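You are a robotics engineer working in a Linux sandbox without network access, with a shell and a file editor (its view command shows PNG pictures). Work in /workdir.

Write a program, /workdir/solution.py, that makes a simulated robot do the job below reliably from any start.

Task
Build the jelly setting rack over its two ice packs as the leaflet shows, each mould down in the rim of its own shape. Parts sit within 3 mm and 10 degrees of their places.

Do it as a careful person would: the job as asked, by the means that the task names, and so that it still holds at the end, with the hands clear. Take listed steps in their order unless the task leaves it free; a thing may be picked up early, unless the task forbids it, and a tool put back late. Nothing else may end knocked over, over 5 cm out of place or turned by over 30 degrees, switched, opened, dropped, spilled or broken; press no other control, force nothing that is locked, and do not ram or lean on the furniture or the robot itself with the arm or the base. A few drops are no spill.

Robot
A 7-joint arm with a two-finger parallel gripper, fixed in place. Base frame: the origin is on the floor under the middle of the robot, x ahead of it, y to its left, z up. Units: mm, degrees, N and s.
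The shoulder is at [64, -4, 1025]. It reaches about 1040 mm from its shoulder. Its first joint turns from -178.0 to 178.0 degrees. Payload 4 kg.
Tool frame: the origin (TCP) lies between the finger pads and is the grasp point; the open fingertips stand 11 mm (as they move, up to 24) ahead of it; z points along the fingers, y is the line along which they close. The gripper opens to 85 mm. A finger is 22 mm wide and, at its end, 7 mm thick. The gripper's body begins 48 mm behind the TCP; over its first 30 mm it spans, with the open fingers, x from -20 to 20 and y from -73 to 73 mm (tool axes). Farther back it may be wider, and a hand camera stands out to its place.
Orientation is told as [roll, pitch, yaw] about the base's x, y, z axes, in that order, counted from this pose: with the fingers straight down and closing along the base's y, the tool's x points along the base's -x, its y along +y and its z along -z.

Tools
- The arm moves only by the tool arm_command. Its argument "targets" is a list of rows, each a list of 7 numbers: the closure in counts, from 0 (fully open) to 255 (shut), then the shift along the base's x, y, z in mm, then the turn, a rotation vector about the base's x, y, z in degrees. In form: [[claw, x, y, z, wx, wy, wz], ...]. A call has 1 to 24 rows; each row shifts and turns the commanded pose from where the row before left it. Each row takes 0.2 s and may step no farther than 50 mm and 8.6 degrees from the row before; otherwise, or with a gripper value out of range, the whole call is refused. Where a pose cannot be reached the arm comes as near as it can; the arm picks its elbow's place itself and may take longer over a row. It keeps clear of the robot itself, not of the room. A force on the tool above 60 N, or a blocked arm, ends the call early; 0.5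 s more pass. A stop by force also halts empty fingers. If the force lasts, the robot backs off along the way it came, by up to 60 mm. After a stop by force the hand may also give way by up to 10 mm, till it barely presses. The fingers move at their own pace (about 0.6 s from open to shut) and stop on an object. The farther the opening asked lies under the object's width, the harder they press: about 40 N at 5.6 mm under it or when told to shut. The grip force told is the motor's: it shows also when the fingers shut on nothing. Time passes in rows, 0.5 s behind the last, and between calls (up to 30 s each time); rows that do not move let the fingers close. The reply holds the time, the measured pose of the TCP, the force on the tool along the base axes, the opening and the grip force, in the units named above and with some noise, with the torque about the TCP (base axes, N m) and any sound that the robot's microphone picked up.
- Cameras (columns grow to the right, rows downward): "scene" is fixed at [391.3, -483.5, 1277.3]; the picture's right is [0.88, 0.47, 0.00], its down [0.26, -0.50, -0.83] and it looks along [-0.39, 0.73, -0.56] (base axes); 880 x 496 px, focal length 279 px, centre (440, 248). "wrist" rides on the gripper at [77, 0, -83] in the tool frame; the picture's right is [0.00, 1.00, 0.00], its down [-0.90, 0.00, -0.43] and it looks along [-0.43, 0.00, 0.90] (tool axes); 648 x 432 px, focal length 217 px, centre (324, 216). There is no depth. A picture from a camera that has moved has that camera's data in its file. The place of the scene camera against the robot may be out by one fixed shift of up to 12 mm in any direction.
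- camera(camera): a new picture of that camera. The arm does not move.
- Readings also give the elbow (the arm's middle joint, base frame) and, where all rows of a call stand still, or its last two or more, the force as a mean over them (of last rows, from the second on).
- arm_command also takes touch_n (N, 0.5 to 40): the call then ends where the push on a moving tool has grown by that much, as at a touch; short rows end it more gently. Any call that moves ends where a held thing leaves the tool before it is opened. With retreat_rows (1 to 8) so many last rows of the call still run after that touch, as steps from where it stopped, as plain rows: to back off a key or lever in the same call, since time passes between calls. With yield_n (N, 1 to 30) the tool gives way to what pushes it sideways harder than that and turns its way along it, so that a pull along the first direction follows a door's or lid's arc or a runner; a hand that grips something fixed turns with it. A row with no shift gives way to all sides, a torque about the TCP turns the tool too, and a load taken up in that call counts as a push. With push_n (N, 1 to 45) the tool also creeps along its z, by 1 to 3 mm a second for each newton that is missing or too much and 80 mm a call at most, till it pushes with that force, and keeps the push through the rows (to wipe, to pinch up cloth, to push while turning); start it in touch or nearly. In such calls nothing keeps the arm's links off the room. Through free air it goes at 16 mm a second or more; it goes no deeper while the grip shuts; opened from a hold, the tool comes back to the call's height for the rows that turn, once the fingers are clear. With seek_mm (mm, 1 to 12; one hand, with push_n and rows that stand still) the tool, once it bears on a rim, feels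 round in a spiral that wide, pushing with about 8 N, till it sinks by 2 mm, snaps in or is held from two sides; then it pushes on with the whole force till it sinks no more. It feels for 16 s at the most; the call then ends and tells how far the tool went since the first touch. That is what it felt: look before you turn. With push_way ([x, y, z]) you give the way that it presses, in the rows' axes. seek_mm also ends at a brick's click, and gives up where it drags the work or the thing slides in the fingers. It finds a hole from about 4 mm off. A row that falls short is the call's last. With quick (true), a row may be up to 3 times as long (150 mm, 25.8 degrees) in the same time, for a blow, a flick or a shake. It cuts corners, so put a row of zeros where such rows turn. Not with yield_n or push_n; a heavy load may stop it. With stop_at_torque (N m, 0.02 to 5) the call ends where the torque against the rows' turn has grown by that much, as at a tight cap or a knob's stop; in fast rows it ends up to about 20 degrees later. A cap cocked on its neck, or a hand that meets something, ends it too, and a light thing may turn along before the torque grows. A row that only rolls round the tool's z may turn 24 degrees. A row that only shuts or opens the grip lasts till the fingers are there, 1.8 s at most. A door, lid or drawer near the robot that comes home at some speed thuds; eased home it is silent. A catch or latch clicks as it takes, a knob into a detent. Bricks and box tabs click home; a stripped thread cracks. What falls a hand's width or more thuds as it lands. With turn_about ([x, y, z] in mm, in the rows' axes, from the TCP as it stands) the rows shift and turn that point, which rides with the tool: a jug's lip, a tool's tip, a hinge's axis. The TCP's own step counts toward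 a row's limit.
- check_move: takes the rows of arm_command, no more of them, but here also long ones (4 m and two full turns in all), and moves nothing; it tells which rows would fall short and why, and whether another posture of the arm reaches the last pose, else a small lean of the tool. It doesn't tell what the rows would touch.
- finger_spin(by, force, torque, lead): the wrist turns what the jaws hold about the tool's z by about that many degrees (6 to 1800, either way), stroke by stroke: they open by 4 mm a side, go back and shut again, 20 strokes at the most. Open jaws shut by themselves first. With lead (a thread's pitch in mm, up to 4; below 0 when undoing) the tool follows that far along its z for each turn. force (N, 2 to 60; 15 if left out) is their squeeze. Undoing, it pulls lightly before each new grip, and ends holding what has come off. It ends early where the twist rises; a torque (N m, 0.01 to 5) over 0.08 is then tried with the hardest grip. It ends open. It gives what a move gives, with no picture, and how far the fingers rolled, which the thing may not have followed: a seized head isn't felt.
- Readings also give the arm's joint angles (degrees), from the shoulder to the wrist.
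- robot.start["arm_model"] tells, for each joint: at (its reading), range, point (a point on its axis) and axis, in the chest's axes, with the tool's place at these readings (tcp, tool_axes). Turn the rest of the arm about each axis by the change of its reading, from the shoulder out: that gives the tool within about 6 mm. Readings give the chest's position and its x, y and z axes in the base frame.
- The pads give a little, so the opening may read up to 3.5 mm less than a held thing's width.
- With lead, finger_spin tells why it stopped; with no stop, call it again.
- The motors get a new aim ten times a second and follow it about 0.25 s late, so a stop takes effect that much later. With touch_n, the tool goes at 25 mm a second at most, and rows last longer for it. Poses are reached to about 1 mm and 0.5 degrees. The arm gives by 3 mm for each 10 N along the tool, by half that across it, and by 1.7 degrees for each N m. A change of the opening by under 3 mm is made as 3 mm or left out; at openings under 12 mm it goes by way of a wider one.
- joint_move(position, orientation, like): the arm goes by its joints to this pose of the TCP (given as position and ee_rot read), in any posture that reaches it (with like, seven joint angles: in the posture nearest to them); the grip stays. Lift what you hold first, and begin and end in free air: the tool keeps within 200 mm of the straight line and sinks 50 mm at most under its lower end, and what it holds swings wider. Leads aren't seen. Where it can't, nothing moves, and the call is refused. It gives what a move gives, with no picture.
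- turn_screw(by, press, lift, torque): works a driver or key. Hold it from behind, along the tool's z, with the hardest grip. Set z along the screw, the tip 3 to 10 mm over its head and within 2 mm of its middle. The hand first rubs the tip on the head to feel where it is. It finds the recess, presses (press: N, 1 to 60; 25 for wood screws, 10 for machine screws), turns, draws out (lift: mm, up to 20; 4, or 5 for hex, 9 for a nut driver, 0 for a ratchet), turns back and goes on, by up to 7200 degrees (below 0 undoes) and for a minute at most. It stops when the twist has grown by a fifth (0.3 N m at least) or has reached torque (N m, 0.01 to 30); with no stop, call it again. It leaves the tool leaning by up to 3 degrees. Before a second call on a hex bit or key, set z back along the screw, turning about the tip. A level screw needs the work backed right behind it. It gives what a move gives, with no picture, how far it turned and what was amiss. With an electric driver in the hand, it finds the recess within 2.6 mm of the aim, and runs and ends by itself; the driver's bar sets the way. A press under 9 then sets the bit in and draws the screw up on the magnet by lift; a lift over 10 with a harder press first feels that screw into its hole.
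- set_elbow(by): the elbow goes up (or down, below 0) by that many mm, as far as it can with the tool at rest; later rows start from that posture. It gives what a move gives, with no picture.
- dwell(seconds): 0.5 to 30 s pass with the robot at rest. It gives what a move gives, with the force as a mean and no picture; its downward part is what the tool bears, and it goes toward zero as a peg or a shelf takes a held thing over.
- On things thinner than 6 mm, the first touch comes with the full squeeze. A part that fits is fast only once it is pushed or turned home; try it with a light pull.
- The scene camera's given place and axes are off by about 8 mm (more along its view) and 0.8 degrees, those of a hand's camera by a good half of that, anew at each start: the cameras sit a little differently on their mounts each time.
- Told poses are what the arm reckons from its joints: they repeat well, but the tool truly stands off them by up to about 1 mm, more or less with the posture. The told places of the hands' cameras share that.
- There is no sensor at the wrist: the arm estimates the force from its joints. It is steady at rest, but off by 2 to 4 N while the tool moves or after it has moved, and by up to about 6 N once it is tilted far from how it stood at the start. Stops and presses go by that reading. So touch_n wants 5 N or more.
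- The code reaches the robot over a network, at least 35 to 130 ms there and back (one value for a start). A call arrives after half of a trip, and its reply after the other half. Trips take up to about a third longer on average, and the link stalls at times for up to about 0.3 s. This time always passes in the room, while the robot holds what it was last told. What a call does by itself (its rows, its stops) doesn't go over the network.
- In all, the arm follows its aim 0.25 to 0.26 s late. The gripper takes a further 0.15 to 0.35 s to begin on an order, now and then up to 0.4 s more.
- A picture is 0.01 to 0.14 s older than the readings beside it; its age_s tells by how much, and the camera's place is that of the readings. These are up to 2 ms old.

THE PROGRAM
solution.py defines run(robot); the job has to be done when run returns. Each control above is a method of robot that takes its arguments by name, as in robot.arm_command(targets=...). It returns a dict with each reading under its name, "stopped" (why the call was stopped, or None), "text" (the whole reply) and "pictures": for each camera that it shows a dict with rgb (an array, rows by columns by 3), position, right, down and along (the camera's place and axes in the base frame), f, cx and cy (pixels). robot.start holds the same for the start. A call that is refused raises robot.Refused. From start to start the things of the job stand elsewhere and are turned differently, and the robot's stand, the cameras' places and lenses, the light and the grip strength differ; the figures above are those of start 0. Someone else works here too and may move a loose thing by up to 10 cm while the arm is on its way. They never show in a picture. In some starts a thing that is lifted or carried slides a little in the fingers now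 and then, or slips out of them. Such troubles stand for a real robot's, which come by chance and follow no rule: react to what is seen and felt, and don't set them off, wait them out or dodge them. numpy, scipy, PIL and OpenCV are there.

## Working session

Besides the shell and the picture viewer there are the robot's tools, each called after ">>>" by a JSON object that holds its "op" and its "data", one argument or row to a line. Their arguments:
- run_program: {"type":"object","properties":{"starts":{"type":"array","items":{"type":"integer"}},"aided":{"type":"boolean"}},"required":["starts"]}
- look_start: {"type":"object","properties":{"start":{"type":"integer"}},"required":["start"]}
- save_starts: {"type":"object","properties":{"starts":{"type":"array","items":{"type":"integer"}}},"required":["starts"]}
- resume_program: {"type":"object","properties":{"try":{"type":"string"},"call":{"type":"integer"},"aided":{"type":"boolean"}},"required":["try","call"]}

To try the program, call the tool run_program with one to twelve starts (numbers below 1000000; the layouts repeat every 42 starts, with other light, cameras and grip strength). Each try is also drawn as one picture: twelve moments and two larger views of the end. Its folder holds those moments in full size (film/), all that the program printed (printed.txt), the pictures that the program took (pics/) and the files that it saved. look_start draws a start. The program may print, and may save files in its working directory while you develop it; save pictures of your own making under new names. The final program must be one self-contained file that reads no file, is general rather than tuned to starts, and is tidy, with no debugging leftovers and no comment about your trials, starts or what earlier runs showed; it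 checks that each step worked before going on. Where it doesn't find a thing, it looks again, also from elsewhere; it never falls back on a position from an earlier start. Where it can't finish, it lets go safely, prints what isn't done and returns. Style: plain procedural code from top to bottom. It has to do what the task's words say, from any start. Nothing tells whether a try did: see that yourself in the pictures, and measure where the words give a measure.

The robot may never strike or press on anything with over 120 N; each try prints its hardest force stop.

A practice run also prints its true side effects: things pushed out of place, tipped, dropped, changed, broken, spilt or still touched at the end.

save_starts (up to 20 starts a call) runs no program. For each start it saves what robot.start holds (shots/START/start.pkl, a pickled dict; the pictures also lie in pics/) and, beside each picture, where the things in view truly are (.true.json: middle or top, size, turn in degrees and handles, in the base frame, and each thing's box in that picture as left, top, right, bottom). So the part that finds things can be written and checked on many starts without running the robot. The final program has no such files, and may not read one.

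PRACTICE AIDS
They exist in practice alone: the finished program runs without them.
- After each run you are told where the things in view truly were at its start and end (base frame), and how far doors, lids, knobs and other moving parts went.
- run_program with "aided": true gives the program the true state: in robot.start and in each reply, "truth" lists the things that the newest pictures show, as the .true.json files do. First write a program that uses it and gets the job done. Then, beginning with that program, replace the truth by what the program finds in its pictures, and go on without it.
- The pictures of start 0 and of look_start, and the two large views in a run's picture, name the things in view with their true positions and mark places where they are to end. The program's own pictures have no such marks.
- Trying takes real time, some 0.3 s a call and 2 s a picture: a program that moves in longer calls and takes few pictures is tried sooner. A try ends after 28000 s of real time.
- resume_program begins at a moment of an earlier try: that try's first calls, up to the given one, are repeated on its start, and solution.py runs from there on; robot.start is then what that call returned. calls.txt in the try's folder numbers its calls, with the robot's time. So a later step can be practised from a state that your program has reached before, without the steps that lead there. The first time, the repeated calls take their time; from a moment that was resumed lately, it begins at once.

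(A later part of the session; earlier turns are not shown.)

```bash
cd /workdir && cat src/1_parts.py src/2_vision.py
```

```text
"""Builds the jelly setting rack in its ice pan.

The order is the leaflet's: two ice packs, the white deck, its six moulds, four posts, the teal
deck, its six moulds. Every part is found, followed in the hand and checked in its place by
fitting its edges to pictures of the wrist camera. Lengths are in mm, angles in degrees. A pose is
a 4 x 4 matrix; a part's origin is the middle of its underside.
"""
from colorsys import hsv_to_rgb
from itertools import product

import cv2
import numpy as np
from scipy.interpolate import CubicSpline
from scipy.ndimage import maximum_filter1d
from scipy.optimize import least_squares
from scipy.spatial.transform import Rotation

# ---------------------------------------------------------------- the kit

# The middle line of each mould's lip: its symmetry, and its radii over half of one sector.
LIPS = {
    "heart": (1, [11.9, 12.2, 13.3, 15.2, 16.9, 18.4, 19.6, 20.7, 21.5, 22.0, 22.4, 22.5, 22.3, 21.8, 21.0, 20.1,
                  19.1, 18.1, 17.1, 16.4, 15.8, 15.3, 15.1, 14.9, 15.0, 15.2, 15.7, 16.4, 17.4, 18.2, 18.5]),
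    "star": (5, [23.0, 22.7, 21.9, 20.4, 18.9, 17.6, 16.6, 15.9, 15.6]),
    "leaf": (2, [27.3, 26.9, 25.4, 23.7, 22.3, 21.0, 20.0, 19.1, 18.3, 17.6, 17.0, 16.5, 16.1, 15.8, 15.5, 15.3,
                 15.2, 15.1, 15.1]),
    "square": (4, [17.9, 18.0, 18.2, 18.7, 19.4, 20.3, 21.5, 22.7, 23.1]),
    "triangle": (3, [22.9, 22.6, 21.7, 19.9, 18.4, 17.2, 16.3, 15.5, 15.0, 14.6, 14.3, 14.1, 14.1]),
    "hexagon": (6, [20.8, 20.6, 20.0, 19.4, 19.1, 18.9, 18.8]),
}
# The rims of a deck as (shape, x, y, turn); each has a twin half a turn round the deck's middle.
RIMS = {
    "white deck": [("star", 0, 37.2, 90), ("leaf", 58, 37, 30), ("heart", -58, 38.3, 90)],
    "teal deck": [("triangle", 0, 37.1, 90), ("hexagon", 58, 37, 90), ("square", -58, 37, 0)],
}
SMALL = [*LIPS, "post"]
SOCKETS = [(98, 55), (-98, 55), (98, -55), (-98, -55)]
POCKETS = [(42, 0), (-42, 0)]
TRAY_FLOOR, PAN_FLOOR, LEDGE, PLATE, SOCKET, RIM, MOULD, POST, PEG = 3, 5, 28, 3, 10, 8, 24, 50, 8
COUNT = {"pan": 1, "white deck": 1, "teal deck": 1, "pack": 2, **{shape: 2 for shape in LIPS}, "post": 4}
FOLD = {**{kind: 2 for kind in COUNT}, **{shape: fold for shape, (fold, _) in LIPS.items()}, "post": 12}
HUE = {"heart": 330, "star": 48, "leaf": 130, "square": 212, "triangle": 272, "hexagon": 24,
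       "pack": 208, "teal deck": 172}
GREY = np.array([1, 1, 1]) / 3
TONE = {"pack": np.array([-0.7, 0, 0.7]), "teal deck": np.array([-0.7, 0.7, 0])}
# Over a part's underside: the height of the grip, and the least height of the fingertips.
HOLD = {"pack": (15, 9), "post": (40, 24), **{deck: (25, 13) for deck in RIMS}, **{shape: (22, 10.5) for shape in LIPS}}
# The directions in which the jaws may close on a part, each with its drawback.
JAWS = {"pack": {0: 0}, "post": {0: 0}, "white deck": {90: 0}, "teal deck": {90: 0}, "square": {0: 0},
        "hexagon": {30: 0}, "triangle": {0: 0}, "star": {0: 0}, "heart": {0: 0, 90: 0.6, 135: 0.4, -135: 0.4},
        "leaf": {90: 0, 78: 2.5, 102: 2.5, 0: 4}}

# ---------------------------------------------------------------- the robot

SHOULDER = np.array([60, 0, 1024.7])
WRIST_TO_TCP, ARM_REACH, ARM_FOLDED = 309.5, 731, 285
CAMERA_IN_TOOL, CAMERA_SLANT = np.array([77, 0, -83]), 25.5
OPEN = 85
COUNTER_GUESS, WORKPLACE = 740, ([320, -330], [850, 800])
# The places of the camera over the counter for a survey: x, y, heading, lean.
SURVEY = [(480, -150, -70, 8), (640, -110, 0, 25), (470, 80, 75, 12), (630, 170, -35, 20),
          (470, 320, 115, 5), (620, 400, 15, 28), (470, 590, -20, 10), (640, 620, 60, 25)]
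PLAIN, CONVINCING, FAINT = 0.6, 0.45, 0.3
# How far a part may be off, along and about three axes, as it stands or as it hangs in the jaws.
STANDING, TIPPED = np.array([5, 5, 0.3, 0.1, 0.1, 8]), np.array([5, 5, 1.5, 6, 6, 8])
FIRM, SLID = np.array([0.7, 1, 0.3, 0.3, 0.5, 1]), np.array([4, 1, 2, 2, 10, 5])
HOVER, HEADROOM = 40, 16

state = {}


class Setback(Exception):
    """A step did not go as it should; the text tells how."""


# ---------------------------------------------------------------- poses and outlines

def pose(x=0, y=0, z=0, yaw=0):
    return frame([x, y, z], Rotation.from_euler("z", yaw, degrees=True).as_matrix())


def frame(position, axes):
    result = np.eye(4)
    result[:3, :3], result[:3, 3] = axes, position
    return result


def tool_pose(position, heading, lean, roll=0):
    """The camera's side faces `heading`; with a positive lean the fingers point that way too."""
    return frame(position, Rotation.from_euler("ZYX", [heading, -lean, 180 + roll], degrees=True).as_matrix())


def tool_angles(tool):
    heading, pitch, roll = Rotation.from_matrix(tool[:3, :3]).as_euler("ZYX", degrees=True)
    return np.array([heading, -pitch, wrap(roll - 180)])


def apply(where, points):
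    return np.asarray(points) @ where[:3, :3].T + where[:3, 3]


def raised(where, height):
    return pose(z=height) @ where


def wrap(angle, period=360):
    return (angle + period / 2) % period - period / 2


def yaw_of(where):
    return np.degrees(np.arctan2(where[1, 0], where[0, 0]))


def tilt_of(where):
    return np.degrees(np.arccos(np.clip(where[2, 2], -1, 1)))


def turn_between(a, b):
    """The rotation vector, in the base's axes, that takes pose a to pose b."""
    return Rotation.from_matrix(b[:3, :3] @ a[:3, :3].T).as_rotvec(degrees=True)


def apart(a, b):
    return np.linalg.norm(a[:2, 3] - b[:2, 3])


def unit(vectors):
    return vectors / np.maximum(np.linalg.norm(vectors, axis=-1, keepdims=True), 1e-9)


def circle(radius, count=24, at=(0, 0)):
    """Outlines are pairs of points and outward normals in the plane."""
    angles = np.arange(count) * 2 * np.pi / count
    normals = np.c_[np.cos(angles), np.sin(angles)]
    return normals * radius + at, normals


def rectangle(half_x, half_y, corner, spacing=4, at=(0, 0)):
    """The four straight sides, without the corners."""
    points, normals = [], []
    for sign in (1, -1):
        for x in np.linspace(corner - half_x, half_x - corner, max(2, int(2 * (half_x - corner) / spacing))):
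            points.append([x, sign * half_y])
            normals.append([0, sign])
        for y in np.linspace(corner - half_y, half_y - corner, max(2, int(2 * (half_y - corner) / spacing))):
            points.append([sign * half_x, y])
            normals.append([sign, 0])
    return np.array(points) + at, np.array(normals, float)


def lip(shape, offset, count=60, at=(0, 0), turn=0):
    fold, radii = LIPS[shape]
    radii = np.r_[radii, radii[-2::-1]]
    radius = CubicSpline(np.linspace(0, 2 * np.pi / fold, len(radii)), radii, bc_type="periodic")
    angles = np.arange(count) * 2 * np.pi / count
    out = np.c_[np.cos(angles), np.sin(angles)]
    normals = unit(out * radius(angles)[:, None] - out[:, ::-1] * [-1, 1] * radius(angles, 1)[:, None])
    spin = pose(yaw=turn)[:2, :2]
    return (out * radius(angles)[:, None] + offset * normals) @ spin.T + at, normals @ spin.T


def rims_of(deck):
    return [(shape, side * x, side * y, turn + 90 - 90 * side) for shape, x, y, turn in RIMS[deck] for side in (1, -1)]


def at_height(points, height):
    return np.c_[points, np.full(len(points), height)]


# ---------------------------------------------------------------- what the parts look like

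def edge(outline, height, tone=None, facing=(-2, 2), line=False, tint=(0, 0, 0)):
    """Edge points. Across them `tone` falls outward, or is high on a thin line; with no tone, any
    change of colour counts in which `tint` does not rise. They show within a range of `facing`:
    -1 is toward the camera, 1 away from it."""
    points, normals = outline
    count = len(points)
    return {"points": at_height(points, height), "normals": at_height(normals, 0),
            "tone": np.tile(np.zeros(3) if tone is None else tone, (count, 1)), "tint": np.tile(tint, (count, 1)),
            "facing": np.tile(facing, (count, 1)), "line": np.full(count, line)}


def tint_of(kind):
    colour = np.array(hsv_to_rgb(HUE[kind] / 360, 1, 1))
    return unit(colour - colour.mean())


def edges_of(kind):
    tone, near, far = TONE.get(kind, GREY), (-2, 0), (0, 2)
    if kind in LIPS:
        parts = [edge(lip(kind, -1), MOULD, -GREY), edge(lip(kind, 1), MOULD, None, (-2, -0.15)),
                 edge(lip(kind, 1), MOULD, None, (-0.15, 2), tint=tint_of(kind)),
                 edge(lip(kind, -1), 2, None, (-2, -0.15), tint=tint_of(kind))]
    elif kind == "pack":
        parts = [edge(rectangle(25, 37.5, 5, 2.5), 16.7, tone, far), edge(rectangle(25, 37.5, 5, 2.5), 3.7, tone, near)]
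        parts += [edge(rectangle(15.7, 2.6, 1.5, 4, (0, y)), 20, -GREY) for y in (-18.7, 0, 18.7)]
    elif kind == "post":
        parts = [edge(circle(9.1, 40), POST, GREY), edge(circle(9, 40), 0, None, (-2, -0.06)),
                 edge(circle(2.2, 10), POST + PEG, GREY), edge(circle(3.8, 16), POST, None, (-2, 0.1))]
    elif kind == "pan":
        parts = [edge(rectangle(116, 73.5, 20), 38, GREY, line=True), edge(rectangle(114.9, 72.4, 20), 38, -GREY)]
        parts += [edge(rectangle(8.6, 59.8, 2, 3, (x, 0)), LEDGE, GREY) for x in (99, -99)]
    else:
        parts = [edge(rectangle(110, 67.5, 24), PLATE, tone, far), edge(rectangle(110, 67.5, 24), 1, tone, near)]
        parts += [edge(circle(11, 20, at), SOCKET, GREY) for at in SOCKETS]
        parts += [edge(circle(4.5, 14, at), SOCKET - 1, -GREY) for at in SOCKETS]
        parts += [edge(lip(shape, 2.8, 30, (x, y), turn), PLATE + RIM, GREY, line=True)
                  for shape, x, y, turn in rims_of(kind)]
    return {key: np.concatenate([part[key] for part in parts]) for key in parts[0]}


def solids_of(kind):
    """A part as upright prisms: (outline points, underside, top)."""
    if kind in LIPS:
        return [(lip(kind, 1)[0], 0, MOULD)]
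    if kind == "pack":
        return [(rectangle(25, 37.5, 0)[0], 0, 20)]
    if kind == "post":
        return [(circle(9)[0], 0, POST), (circle(4, 8)[0], -PEG, POST + PEG)]
    if kind == "pan":
        return [(rectangle(117, 74.5, 0)[0], 0, 38)] + \
               [(rectangle(9, 60, 0, at=(x, 0))[0], 0, LEDGE) for x in (99, -99)]
    return [(rectangle(110, 67.5, 0)[0], 0, PLATE), (rectangle(28, 4, 0, 2)[0], 0, 36)] + \
           [(circle(11, at=at)[0], 0, SOCKET) for at in SOCKETS] + \
           [(lip(shape, 3.5, 40, (x, y), turn)[0], 0, PLATE + RIM) for shape, x, y, turn in rims_of(kind)]


def skin_of(kind):
    """Points on the walls of a part."""
    return np.vstack([at_height(points, z) for points, low, top in solids_of(kind)
                      for z in np.linspace(low, top, int((top - low) / 5) + 2)])


EDGES = {kind: edges_of(kind) for kind in COUNT}
SOLIDS = {kind: solids_of(kind) for kind in COUNT}
SKIN = {kind: skin_of(kind) for kind in COUNT}
BULK = {kind: np.array([[[*outline.min(0), low], [*outline.max(0), top]] for outline, low, top in SOLIDS[kind][:2]])
        for kind in COUNT}
BULK["pan"] = np.array([[[-117, y - 1, 0], [117, y + 1, 38]] for y in (73.5, -73.5)] +
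                       [[[x - 1, -74.5, 0], [x + 1, 74.5, 38]] for x in (116, -116)])


def fingertip(opening):
    """How far the fingertips stand ahead of the TCP."""
    return np.sqrt(57.15 ** 2 - (opening / 2 - 5.3) ** 2) - 32.9


def hand_boxes(opening):
    """The hand as boxes (low corner, high corner) in the tool frame; the camera's comes last."""
    half, tip = opening / 2, fingertip(opening)
    boxes = []
    for low, high in (([-11, half, tip - 16], [11, half + 7.5, tip]),
                      ([-11, half, tip - 38], [11, half + 13, tip - 16]),
                      ([-19, half, -48], [19, half + 26, tip - 38])):
        boxes += [(low, high), ([low[0], -high[1], low[2]], [high[0], -low[1], high[2]])]
    boxes += [([-20, -73, -78], [20, 73, -48]), ([-42, -48, -200], [42, 48, -75]), ([40, -46, -115], [100, 46, -68])]
    return np.array(boxes, float)



# ---------------------------------------------------------------- where the parts are

def base_of(thing, tool=None):
    """A thing's pose is kept relative to what it is "on": nothing, another thing, or the hand."""
    if thing["on"] == "hand":
        return state["tool"] if tool is None else tool
    return np.eye(4) if thing["on"] is None else pose_of(thing["on"])


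def pose_of(thing, tool=None):
    return base_of(thing, tool) @ thing["pose"]


def set_pose(thing, where):
    thing["pose"] = np.linalg.inv(base_of(thing)) @ where


def hand_over(thing, carrier):
    where = pose_of(thing)
    thing["on"] = carrier
    set_pose(thing, where)


def things_of(kind):
    return [thing for thing in state["things"] if thing["kind"] == kind]


def held():
    return next((thing for thing in state["things"] if thing["on"] == "hand"), None)

# ---------------------------------------------------------------- pictures

def told_camera(picture):
    left, _, right = np.linalg.svd(np.stack([picture["right"], picture["down"], picture["along"]], 1))
    return frame(picture["position"], left @ right)


def look():
    """A picture of the wrist camera, with the camera's corrected place."""
    picture = state["robot"].camera(camera="wrist")["pictures"]["wrist"]
    told = told_camera(picture)
    return {"rgb": np.asarray(picture["rgb"], np.float32) / 255 * state["balance"], "told": told,
            "camera": told @ state["mount"], "f": picture["f"],
            "centre": np.array([picture["cx"], picture["cy"]]) - 0.5,
            "tool": state["tool"], "opening": state["opening"]}


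def project(view, points):
    local = (points - view["camera"][:3, 3]) @ view["camera"][:3, :3]
    return local[..., :2] / np.maximum(local[..., 2:], 1) * view["f"] + view["centre"]


def rays(view, pixels):
    flat = (pixels - view["centre"]) / view["f"]
    return np.concatenate([flat, np.ones_like(flat[..., :1])], -1) @ view["camera"][:3, :3].T


def on_plane(view, pixels, height):
    eye, ways = view["camera"][:3, 3], rays(view, pixels)
    return eye + ways * (height - eye[2]) / ways[..., 2:]


def sample(image, pixels):
    return cv2.remap(image, pixels.astype(np.float32), None, cv2.INTER_LINEAR)


def behind_boxes(view, points, where, boxes):
    """Which points are hidden by boxes given in the frame `where`."""
    back = np.linalg.inv(where)
    eye = apply(back, view["camera"][:3, 3])
    ways = apply(back, points) - eye + 1e-9
    ends = (boxes[:, :, None] - eye) / ways
    enter, leave = ends.min(1).max(-1), ends.max(1).min(-1)
    return ((enter < leave) & (enter < 0.98) & (leave > 0)).any(0)


def in_sight(view, points, owner):
    """Which points of a part lie in the picture and are hidden neither by the hand nor by another part."""
    pixels = project(view, points)
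    seen = ((pixels > 4) & (pixels < np.array(view["rgb"].shape[1::-1]) - 5)).all(1)
    seen &= ~behind_boxes(view, points, view["tool"], hand_boxes(view["opening"])[:-1])
    for thing in state["things"]:
        if thing is not owner:
< truncated lines 345-373 >
...he colour of this kind of part."""
    hue, saturation, value = np.moveaxis(cv2.cvtColor(rgb.astype(np.float32), cv2.COLOR_RGB2HSV), -1, 0)
    if kind in HUE:
        return (abs(wrap(hue - HUE[kind])) < 17) & (saturation > 0.3) & (value > 0.08)
    return (saturation < 0.22) & (value > 0.12)


# ---------------------------------------------------------------- the camera's true place

def texture_matches(views, reach):
    """Spots of the speckled counter that show in two pictures: (picture, picture, pixel, pixel)."""
    eyes = np.array([view["camera"][:2, 3] for view in views])
    low, high, half, maps = eyes.min(0) - 260, eyes.max(0) + 260, 17, []
    for view in views:
        rgb, trust = from_above(view, low, high, 1, state["counter"])
        grey, saturation = cv2.cvtColor(rgb, cv2.COLOR_RGB2GRAY), cv2.cvtColor(rgb, cv2.COLOR_RGB2HSV)[..., 1]
        coarse = cv2.blur(grey, (15, 15))
        fine = cv2.GaussianBlur(grey, (0, 0), 1) - coarse
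        grain = cv2.medianBlur(cv2.convertScaleAbs(fine / (coarse + 0.05), alpha=2000), 15)
        usable = (trust > 0.5) & (cv2.blur(saturation, (5, 5)) < 0.3) & (grain > 16)
        maps.append((fine, cv2.erode(usable.astype(np.uint8), np.ones((2 * half + 1, 2 * half + 1)))))
    matches, border = [], half + reach + 1
    for i, j in zip(*np.triu_indices(len(views), 1)):
        spots = np.argwhere((maps[i][1] & maps[j][1])[border:-border:16, border:-border:16]) * 16 + border
        for row, column in spots[::len(spots) // 40 + 1]:
            patch = maps[i][0][row - half:row + half + 1, column - half:column + half + 1]
            around = maps[j][0][row - border:row + border + 1, column - border:column + border + 1]
            score = cv2.matchTemplate(around, patch, cv2.TM_CCOEFF_NORMED)
            r, c = np.array(np.unravel_index(score[1:-1, 1:-1].argmax(), (2 * reach + 1, 2 * reach + 1))) + 1
            if score[r, c] > 0.65:
                shift = np.array([c + peak_offset(*score[r, c - 1:c + 2]), r + peak_offset(*score[r - 1:r + 2, c])])
                spot = np.r_[low + [column, row], state["counter"]]
                matches.append([i, j, *project(views[i], spot), *project(views[j], spot + [*(shift - reach - 1), 0])])
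    return np.array(matches).reshape(-1, 6)


def peak_offset(before, peak, after):
    return np.clip((before - after) / np.minimum(2 * (before - 2 * peak + after), -1e-9), -0.5, 0.5)


def small_move(values):
    return frame(values[:3], Rotation.from_rotvec(values[3:], degrees=True).as_matrix())


def calibrate(views):
    """Finds the camera's seat on its mount, the counter's height and the colour cast."""
    spread = np.r_[[8] * 3, [0.5] * 3, 1, np.tile([0.3] * 3 + [0.03] * 3, len(views))]
    values = np.zeros(len(spread))

    def misfit(trial):
        gaps = np.zeros((len(matches), 2))
        for k, view in enumerate(views):
            view["camera"] = view["told"] @ small_move(trial[:6]) @ small_move(trial[7 + 6 * k:13 + 6 * k])
            for end, sign in ((0, 1), (1, -1)):
                mine = matches[:, end] == k
                spots = on_plane(view, matches[mine, 2 + 2 * end:4 + 2 * end], COUNTER_GUESS + trial[6])
                gaps[mine] += sign * spots[:, :2]
        return gaps.ravel()

    for reach, tolerances in ((22, (5, 2, 0.7, 0.3)), (4, (0.5, 0.25, 0.25))):
        matches = texture_matches(views, reach)
        if len(matches) < 40:
            raise Setback("the counter shows too little texture to calibrate the camera")
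        for tolerance in tolerances:
            weight = 1 / np.sqrt(1 + (misfit(values) / tolerance) ** 2) / tolerance / 1.5
            values = least_squares(lambda trial: np.r_[misfit(trial) * weight, trial / spread], values, max_nfev=3).x
        state["mount"], state["counter"] = small_move(values[:6]), COUNTER_GUESS + values[6]
        error = np.median(abs(misfit(values)))
    if error > 0.4:
        raise Setback("the camera's pictures do not agree with each other")
    colour = np.median([views[int(i)]["rgb"][int(v) - 4:int(v) + 5, int(u) - 4:int(u) + 5].mean((0, 1))
                        for i, _, u, v, _, _ in matches], 0)
    state["balance"] = (colour.mean() / colour).astype(np.float32)
    for view in views:
        view["rgb"] *= state["balance"]


# ---------------------------------------------------------------- fitting parts to pictures

def visible_edges(view, thing, where):
    """The edge points of a part, and of the small parts on it, that the camera sees if it stands at `where`."""
    edges = EDGES[thing["kind"]]
    points, normals = apply(where, edges["points"]), edges["normals"] @ where[:3, :3].T
    facing = (unit(points - view["camera"][:3, 3]) * normals).sum(1)
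    keep = (edges["facing"][:, 0] < facing) & (facing <= edges["facing"][:, 1]) & in_sight(view, points, thing)
    if thing["kind"] in LIPS and isinstance(thing.get("on"), dict):
        keep &= edges["points"][:, 2] > RIM
    groups = [{key: values[keep] for key, values in edges.items()}]
    if thing["kind"] == "post" and where[2, 3] > state["counter"] + 20:
        groups[0]["tone"] *= 0  # off its dark tray, a post may be darker than what is behind it
    for load in state["things"]:
        if load["on"] is thing and load["kind"] not in RIMS:
            more = visible_edges(view, load, where @ load["pose"])
            groups.append({**more, "points": apply(load["pose"], more["points"]),
                           "normals": more["normals"] @ load["pose"][:3, :3].T})
    return {key: np.concatenate([group[key] for group in groups]) for key in edges}


def edge_strength(view, edges, where, offsets):
    """Where the edge points fall in the picture, the way across them, and how much the picture
    looks like such an edge at these offsets (pixels) along that way."""
    points, normals = apply(where, edges["points"]), edges["normals"] @ where[:3, :3].T
    pixels = project(view, points)
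    along = unit(project(view, points + 0.1 * np.cross(normals, where[:3, 2])) - pixels)
    across = along[:, ::-1] * [1, -1]
    across *= np.sign((across * (project(view, points + 0.1 * normals) - pixels)).sum(1))[:, None]

    def colour(shift):
        spots = pixels[:, None] + across[:, None] * (offsets + shift)[None, :, None]
        return (sample(view["rgb"], spots + 0.6 * along[:, None]) + sample(view["rgb"], spots - 0.6 * along[:, None])) / 2

    inner, outer, tone = colour(-0.8), colour(0.8), edges["tone"][:, None]
    fading = (np.array([inner - outer, unit(inner + 0.05) - unit(outer + 0.05)]) * edges["tint"][:, None]).sum(3).max(0)
    gate = np.where(edges["tint"].any(1)[:, None], np.clip(fading / 0.03 - 0.3, 0, 1), 1)
    strength = np.where(edges["tone"].any(1)[:, None], ((inner - outer) * tone).sum(2),
                        gate * np.linalg.norm(inner - outer, axis=2) / 1.7)
    if edges["line"].any():
        middle = colour(0)
        drops = np.stack([((middle - colour(shift)) * tone).sum(2) for shift in (-2, 2)])
        strength = np.where(edges["line"][:, None], np.minimum(drops.mean(0), 3 * drops.min(0)), strength)
    return pixels, across, strength / ((inner + outer).mean((1, 2))[:, None] / 2 + 0.15)


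def agreement(view, edges, where):
    """For each edge point, up to 1: how well the picture shows it. Chance gives about 0."""
    strength = edge_strength(view, edges, where, np.zeros(1))[2][:, 0]
    return np.tanh((strength - 0.03 * ~edges["tone"].any(1)) / 0.04)


def fit(thing, views, start, spread):
    """Moves a part from `start` onto its edges in the pictures. `spread` tells how far it may be
    off along and about the base's axes, or the tool's if it is held."""
    middle, in_hand = apply(start, [0, 0, SKIN[thing["kind"]][:, 2].max() * 0.7]), thing["on"] == "hand"
    about, values, where = frame(middle, state["tool"][:3, :3] if in_hand else np.eye(3)), np.zeros(6), start
    seen = [(view, visible_edges(view, thing, pose_of(thing) if in_hand else start)) for view in views]
    seen = [(view, edges) for view, edges in seen if len(edges["points"]) >= 12]

    def moved(trial):
        return about @ small_move(trial) @ np.linalg.inv(about) @ start

    for reach in (3, 2.5, 2, 1.5, 1.5) if thing["kind"] in SMALL else (8, 6, 4, 3, 2, 1.5, 1.5):
        normal, pull = np.diag(1 / np.square(spread)), -values / np.square(spread)
        offsets = np.arange(-reach - 0.5, reach + 0.6, 0.5)
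        for view, edges in seen:
            pixels, across, strength = edge_strength(view, edges, where, offsets)
            core, rows = strength[:, 1:-1], np.arange(len(pixels))
            peaks = core * (core >= strength[:, :-2]) * (core > strength[:, 2:])
            best = (peaks * np.exp(-0.7 * (offsets[1:-1] / reach) ** 2)).argmax(1)
            gap = offsets[best + 1] + 0.5 * peak_offset(*(strength[rows, best + k] for k in range(3)))
            weight = np.tanh(np.maximum(peaks[rows, best] - 0.008, 0) / 0.05) / (1 + (3 * gap / reach) ** 2)
            weight *= 4 * min(1, 60 / len(gap))
            slopes = np.stack([((project(view, apply(moved(values + 0.01 * step), edges["points"])) - pixels)
                                * across).sum(1) / 0.01 for step in np.eye(6)], 1)
            normal += slopes.T @ (slopes * weight[:, None])
            pull += slopes.T @ (weight * gap)
        values = values + np.linalg.solve(normal, pull)
        where = moved(values)
    return where, np.concatenate([np.zeros(6)] + [agreement(view, edges, where) for view, edges in seen]).mean()


def has_colour(thing, views, where):
    kind = thing["kind"]
    outline, _, top = SOLIDS[kind][0]
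    points = apply(where, at_height(0.7 * outline, top))
    votes = np.concatenate([colour_mask(kind, sample(view["rgb"], project(view, points)[None]))[0]
                            [in_sight(view, points, thing)] for view in views])
    return len(votes) > 5 and votes.mean() > 0.6


def candidates(kind, views, low, high, height, yaws):
    """Level poses within a region at which the pictures show the edges of this kind of part."""
    edges, cell = EDGES[kind], 1 if kind in SMALL else 2
    use = (edges["facing"][:, 1] > 0.5) & ~edges["line"]
    points, normals, tone = edges["points"][use], edges["normals"][use, :2], TONE.get(kind, GREY)
    signs = np.where(edges["tone"][use].any(1), np.sign(edges["tone"][use] @ tone), 1)
    half = int(np.linalg.norm(points[:, :2], axis=1).max() / cell) + 2
    low, high, slopes = np.array(low) - half * cell, np.array(high) + half * cell, {}
    for z in np.unique(points[:, 2]):
        total, weight = 0, 0.3
        for view in views:
            rgb, trust = from_above(view, low, high, cell, height + z)
            flat = cv2.GaussianBlur(cv2.transform(rgb, tone[None]), (0, 0), 0.8)
            slope = [cv2.Sobel(flat, -1, *way, scale=-1 / 8) for way in ((1, 0), (0, 1))]
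            total = total + np.array(slope) * (trust / (cv2.magnitude(*slope) + 0.02))
            weight = weight + trust
        slopes[z] = cv2.merge(list(total / weight))
    scores = []
    for yaw in yaws:
        spin, score = pose(yaw=yaw)[:2, :2], 0
        cells = np.rint(points[:, :2] @ spin.T / cell).astype(int) + half
        for z, slope in slopes.items():
            kernel, mine = np.zeros((2 * half + 1, 2 * half + 1, 2), np.float32), points[:, 2] == z
            np.add.at(kernel, (cells[mine, 1], cells[mine, 0]), (normals @ spin.T * signs[:, None])[mine])
            score = score + cv2.matchTemplate(slope, kernel, cv2.TM_CCORR) / len(points)
        scores.append(score)
    best, best_yaw = np.max(scores, 0), np.asarray(yaws)[np.argmax(scores, 0)]
    peaks = np.argwhere((best > 0.12) & (best >= cv2.dilate(best, np.ones((13, 13)))))
    peaks = sorted(peaks, key=lambda peak: -best[tuple(peak)])[:3 * COUNT[kind] + 2]
    return [(best[tuple(peak)], pose(*(low + (peak[::-1] + half) * cell), height, best_yaw[tuple(peak)]))
            for peak in peaks]


def taken(thing, where):
    """Whether what seems to be this part at `where` is rather a part that is known already."""
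    for other in state["things"]:
        offset = abs(apply(np.linalg.inv(pose_of(other)), where[:3, 3]))
        if other is not thing and other["kind"] == thing["kind"] and (offset < BULK[other["kind"]][0, 1] * 1.3).all():
            return True
        if thing["kind"] == "post" and other["kind"] in RIMS and (offset < [135, 92, 25]).all():
            return True
    return False


def find(thing, views, low, high, height):
    """The upright poses in a region that pass as this part, each with its quality, the best first."""
    kind, found = thing["kind"], []
    yaws = [0] if kind == "post" else np.arange(0, 360 / FOLD[kind], 8 if kind in LIPS else 4)
    for score, start in candidates(kind, views, low, high, height, yaws):
        where, quality = fit(thing, views, start, STANDING)
        if quality > CONVINCING and has_colour(thing, views, where) and not taken(thing, where):
            found.append((score * quality, pose(*where[:2, 3], height, yaw_of(where)), quality))
    return [entry[1:] for entry in sorted(found, key=lambda entry: -entry[0])]


def best_of(fits):
    return max(fits, key=lambda entry: entry[1])


def refit(thing, views, spread=STANDING):
    """The pose and quality of a part that is about where it was believed to be."""
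    start = pose_of(thing)
    where, quality = fit(thing, views, start, spread)
    if quality < 0.8:
        around = candidates(thing["kind"], views, start[:2, 3] - 8, start[:2, 3] + 8, start[2, 3],
                            yaw_of(start) + np.arange(-8, 9, 4))
        where, quality = best_of([(where, quality)] + [fit(thing, views, near, spread) for _, near in around[:2]])
    print("    refit", thing["kind"], sp(start), "->", sp(where), "q %.2f" % quality, [v.get("n") for v in views])  #DBG
    return where, quality


def refit_held(thing, view):
    """Measures how a part sits in the jaws; a slide is believed only if the picture clearly shows it."""
    start = pose_of(thing)
    grip = state["tool"] @ pose(z=fingertip(state["opening"]) - 11)
    where, quality = fit(thing, [view], start, FIRM)
    slid, better = where, quality
    if quality < 0.85:
        shifts = np.random.default_rng(0).normal(0, SLID * [1, 0.5, 2, 0.3, 1, 0.6], (40, 6))
        starts = [grip @ small_move(shift * k / 32) @ np.linalg.inv(grip) @ start for k, shift in enumerate(shifts)]
        fits = sorted((fit(thing, [view], near, SLID) for near in starts), key=lambda entry: -entry[1])[:4]
        for _ in range(2):
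            fits = [fit(thing, [view], near, SLID) for near, _ in fits]
        slid, better = best_of(fits)
    print("    held", thing["kind"], "firm", rel(start, where), "q %.2f" % quality, "slid", rel(start, slid), "q %.2f" % better, view.get("n"))  #DBG
    if better > quality + 0.15:
        where, quality = slid, better
    if quality < FAINT:
        raise Setback(f"the {thing['kind']} does not show between the fingers as it should")
    set_pose(thing, where)
```

```bash
cd /workdir && cat src/3_motion.py src/4_plan.py
```

```text
# ---------------------------------------------------------------- moving

def note(reply):
    axes = Rotation.from_euler("xyz", reply["ee_rot"], degrees=True).as_matrix() @ np.diag([-1, 1, -1])
    state.update(tool=frame(reply["position"], axes), opening=reply["gripper_width"])
    state["joints"] = reply["joint angles"]  #DBG
    if reply.get("stopped") or "sound" in reply.get("text", ""): print("    REPLY", reply["time"], reply["stopped"], reply["contact_force"], reply["gripper_width"], [l for l in reply["text"].split("\n") if "sound" in l])  #DBG
    return reply


def follow(poses, step=40, **options):
    """Takes the tool through these poses and tells whether it was stopped on the way."""
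    rows, last, owed = [], state["tool"], np.zeros(6)
    for goal in poses:
        change = np.r_[goal[:3, 3] - last[:3, 3], turn_between(last, goal)]
        count = int(max(np.linalg.norm(change[:3]) / step, np.linalg.norm(change[3:]) / 7.5)) + 1
        for _ in range(count):
            owed += change / count
            rows.append([state["claw"], *owed.round(1).tolist()])
            owed -= rows[-1][1:]
        last = goal
    for first in range(0, len(rows), 24):
        if note(state["robot"].arm_command(targets=rows[first:first + 24], **options))["stopped"]:
            return True
    return False


def aim_fingers(opening):
    state["claw"] = int(np.clip(round(255 * (1 - opening / OPEN)), 0, 255))


def set_fingers(opening):
    aim_fingers(opening)
    note(state["robot"].arm_command(targets=[[state["claw"], 0, 0, 0, 0, 0, 0]]))


def wrist_of(tool):
    """The wrist joint as seen from the shoulder."""
    return tool[:3, 3] - WRIST_TO_TCP * tool[:3, 2] - SHOULDER


def bearing(tool):
    return np.degrees(np.arctan2(tool[1, 3] - SHOULDER[1], tool[0, 3] - SHOULDER[0]))


def twist_of(tool):
    """About the angle of the arm's last joint."""
    return wrap(tool_angles(tool)[0] - bearing(tool))


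def within_reach(tool):
    wrist = wrist_of(tool)
    reach = np.linalg.norm(wrist)
    return pose(*unit(wrist[:2]) * (np.clip(reach, ARM_FOLDED, ARM_REACH + 2) - reach)) @ tool


def way_to(goal):
    """Poses from the tool's to the goal that stay in reach and never wind the wrist through its stop."""
    start = state["tool"]
    first, last = (np.r_[tool[:3, 3], twist_of(tool), tool_angles(tool)[1:]] for tool in (start, goal))
    count = int(max(np.linalg.norm((last - first)[:3]) / 30, abs(last - first)[3:].max() / 6)) + 2
    poses = []
    for x, y, z, twist, lean, roll in np.linspace(first, last, count):
        poses.append(within_reach(tool_pose([x, y, z], bearing(pose(x, y)) + twist, lean, roll)))
    return [start, *poses[1:-1], goal]


def camera_over(spot, heading, lean):
    """The tool's pose that puts the wrist camera at this spot."""
    tool = tool_pose(spot, heading, lean)
    tool[:3, 3] -= tool[:3, :3] @ CAMERA_IN_TOOL
    return tool


def height_map():
    """The height of what stands on the counter, widened by a margin, in cells of 5 mm."""
    heights = np.full((400, 300), state["counter"] + TRAY_FLOOR + MOULD, np.float32)
    for thing in state["things"]:
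        for outline, low, top in SOLIDS[thing["kind"]] if thing["on"] != "hand" else []:
            points = apply(pose_of(thing), np.r_[at_height(outline, low), at_height(outline, top)])
            layer = np.zeros_like(heights)
            cv2.fillConvexPoly(layer, cv2.convexHull(map_cells(points)), points[:, 2].max())
            heights = np.maximum(heights, layer)
    return cv2.dilate(heights, np.ones((7, 7)))


def map_cells(points):
    return np.clip(np.rint(points[:, :2] / 5 + [0, 200]), 0, [299, 399]).astype(np.int32)


def rises_needed(poses):
    """How far each pose of the tool must be raised for the hand and its load to pass over everything."""
    steps = np.stack(np.meshgrid([0, 0.5, 1], np.linspace(0, 1, 7), [0, 0.5, 1]), -1).reshape(-1, 3)
    boxes = np.r_[hand_boxes(state["opening"]), hand_boxes(OPEN * (1 - state["claw"] / 255))]
    body = np.vstack([low + (high - low) * steps for low, high in boxes])
    if held():
        body = np.r_[body, apply(held()["pose"], SKIN[held()["kind"]])]
    heights, rises = height_map(), []
    for tool in poses:
        points = apply(tool, body)
        columns, rows = map_cells(points).T
        rises.append(max(0, (heights[rows, columns] + HEADROOM - points[:, 2]).max()))
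    return np.array(rises)


def travel(goal):
    """Straight up, over whatever stands in between, and straight down to the goal."""
    poses = way_to(goal)
    if apart(state["tool"], goal) > 8 or np.linalg.norm(turn_between(state["tool"], goal)) > 8:
        levels = maximum_filter1d([tool[2, 3] for tool in poses] + rises_needed(poses), 3)
        levels = np.minimum(np.maximum.accumulate(levels), np.maximum.accumulate(levels[::-1])[::-1])
        poses = [within_reach(raised(tool, level - tool[2, 3])) for tool, level in zip(poses, levels)]
        poses = [poses[0], *poses, poses[-1], goal]
    if follow(poses):
        raise Setback("the hand was stopped on its way")
    miss = np.linalg.norm(state["tool"][:3, 3] - goal[:3, 3])
    print("    travel", goal[:3, 3].round(1), tool_angles(goal).round(0), "reach %.0f miss %.1f" % (np.linalg.norm(wrist_of(goal)), miss), state.get("joints"))  #DBG
    if miss > 6:
        raise Setback("the arm fell short of its goal")


def settle(goal):
    """Corrects the tool's pose until it is as near to the goal as the arm can tell."""
    for _ in range(3):
        if np.linalg.norm(state["tool"][:3, 3] - goal[:3, 3]) < 0.6 and np.linalg.norm(turn_between(state["tool"], goal)) < 0.4:
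            return
        if follow([goal], 10):
            raise Setback("the hand was stopped on its way")


def lower(goal):
    """Goes down gently to the goal or to a touch, and tells how much of the way is left."""
    follow([goal], 2.5, touch_n=7)
    return state["tool"][2, 3] - goal[2, 3]


def lift(height):
    if follow([raised(state["tool"], 12), raised(state["tool"], height)], 12):
        raise Setback("the hand was stopped on its way up")


def look_from(tool):
    travel(raised(tool, rises_needed([tool])[0]))
    return look()


# ---------------------------------------------------------------- planning a grip

def grip_on(kind, direction, side, lean):
    """The tool's pose in a part's own frame, and the part's width between the jaws."""
    outline = SOLIDS[kind][1 if kind in RIMS else 0][0]
    along = outline @ pose(yaw=direction)[:2, 0]
    contacts = [np.average(outline, 0, np.exp(-abs(along - end) / 0.3)) for end in (along.min(), along.max())]
    (height, floor), slant = HOLD[kind], np.radians(lean)
    depth = min(16, (height - floor - 11 * abs(np.sin(slant))) / np.cos(slant))
    tool = tool_pose([*np.mean(contacts, 0), height], direction + 90 * side, lean)
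    return tool @ pose(z=depth - fingertip(np.ptp(along))), np.ptp(along)


def obstacles(near, apart_from):
    """Points on the other parts around a pose, and those at which the fingers have met something unseen."""
    skins = [apply(pose_of(thing), SKIN[thing["kind"]]) for thing in state["things"] if thing is not apart_from]
    points = np.vstack(skins + state["bumps"])
    return points[(np.linalg.norm(points[:, :2] - near[:2, 3], axis=1) < 150) & (points[:, 2] > near[2, 3])]


def room_for(tool, opening, points):
    """The gap between the hand and the nearest of these points."""
    local, boxes = apply(np.linalg.inv(tool), points), hand_boxes(opening)
    gaps = np.maximum(np.maximum(boxes[:, :1] - local, local - boxes[:, 1:]), 0)
    return np.sqrt(np.square(gaps).sum(2).min(initial=400))


def strain(tool, opening, points):
    """How ill a pose of the tool suits the arm and the room around it; infinite if it can't be taken."""
    reaches = [np.linalg.norm(wrist_of(raised(tool, height))) for height in (0, HOVER)]
    outward = tool[:2, 2] @ unit(tool[:2, 3] - SHOULDER[:2])
    if max(reaches) > ARM_REACH or min(reaches) < ARM_FOLDED or abs(twist_of(tool)) > 155 or outward < -0.35:
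        return np.inf
    gap = room_for(tool, opening, points)
    if gap < 0.7:
        return np.inf
    return (max(0, 4 - gap) ** 2 / 2 + max(0, max(reaches) - 712) / 10 + max(0, 330 - min(reaches)) / 40
            + (twist_of(tool) / 140) ** 4 + max(0, -outward))


def turns_of(kind):
    return [pose(yaw=yaw) for yaw in np.arange(0, 360, 360 / FOLD[kind])]


def best_setting(kind, grip, width, seat, points):
    """The strain and the tool's pose for setting a part, held with this grip, into its seat."""
    tools = [seat @ turn @ grip for turn in turns_of(kind)]
    return min(((strain(tool, width + 5, points) + off_course(tool), tool) for tool in tools), key=lambda entry: entry[0])


def off_course(tool):
    return np.linalg.norm(turn_between(state["tool"], tool)) / 300


def best_plan(things, seat):
    """The best way to take one of these parts, which are alike, so that it can be set into the seat."""
    kind, best = things[0]["kind"], {"cost": np.inf}
    for thing in things:
        start = pose_of(thing)
        points, at_seat = obstacles(start, thing), obstacles(seat, thing)
        for (direction, drawback), side, lean in product(JAWS[kind].items(), (1, -1), range(0, 41, 5)):
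            grip, width = grip_on(kind, direction, side, lean)
            base = drawback + (lean / 30) ** 2 + best_setting(kind, grip, width, seat, at_seat)[0]
            for turn, slack in product(turns_of(kind) if base < best["cost"] else [], (6,) if kind == "pack" else (14, 9, 5)):
                tool = start @ turn @ grip
                cost = base + (14 - slack) ** 2 / 30 + strain(tool, width + slack, points) + off_course(tool)
                if cost < best["cost"]:
                    best = {"cost": cost, "thing": thing, "tool": tool, "width": width, "opening": width + slack}
    return best if "thing" in best else None
```

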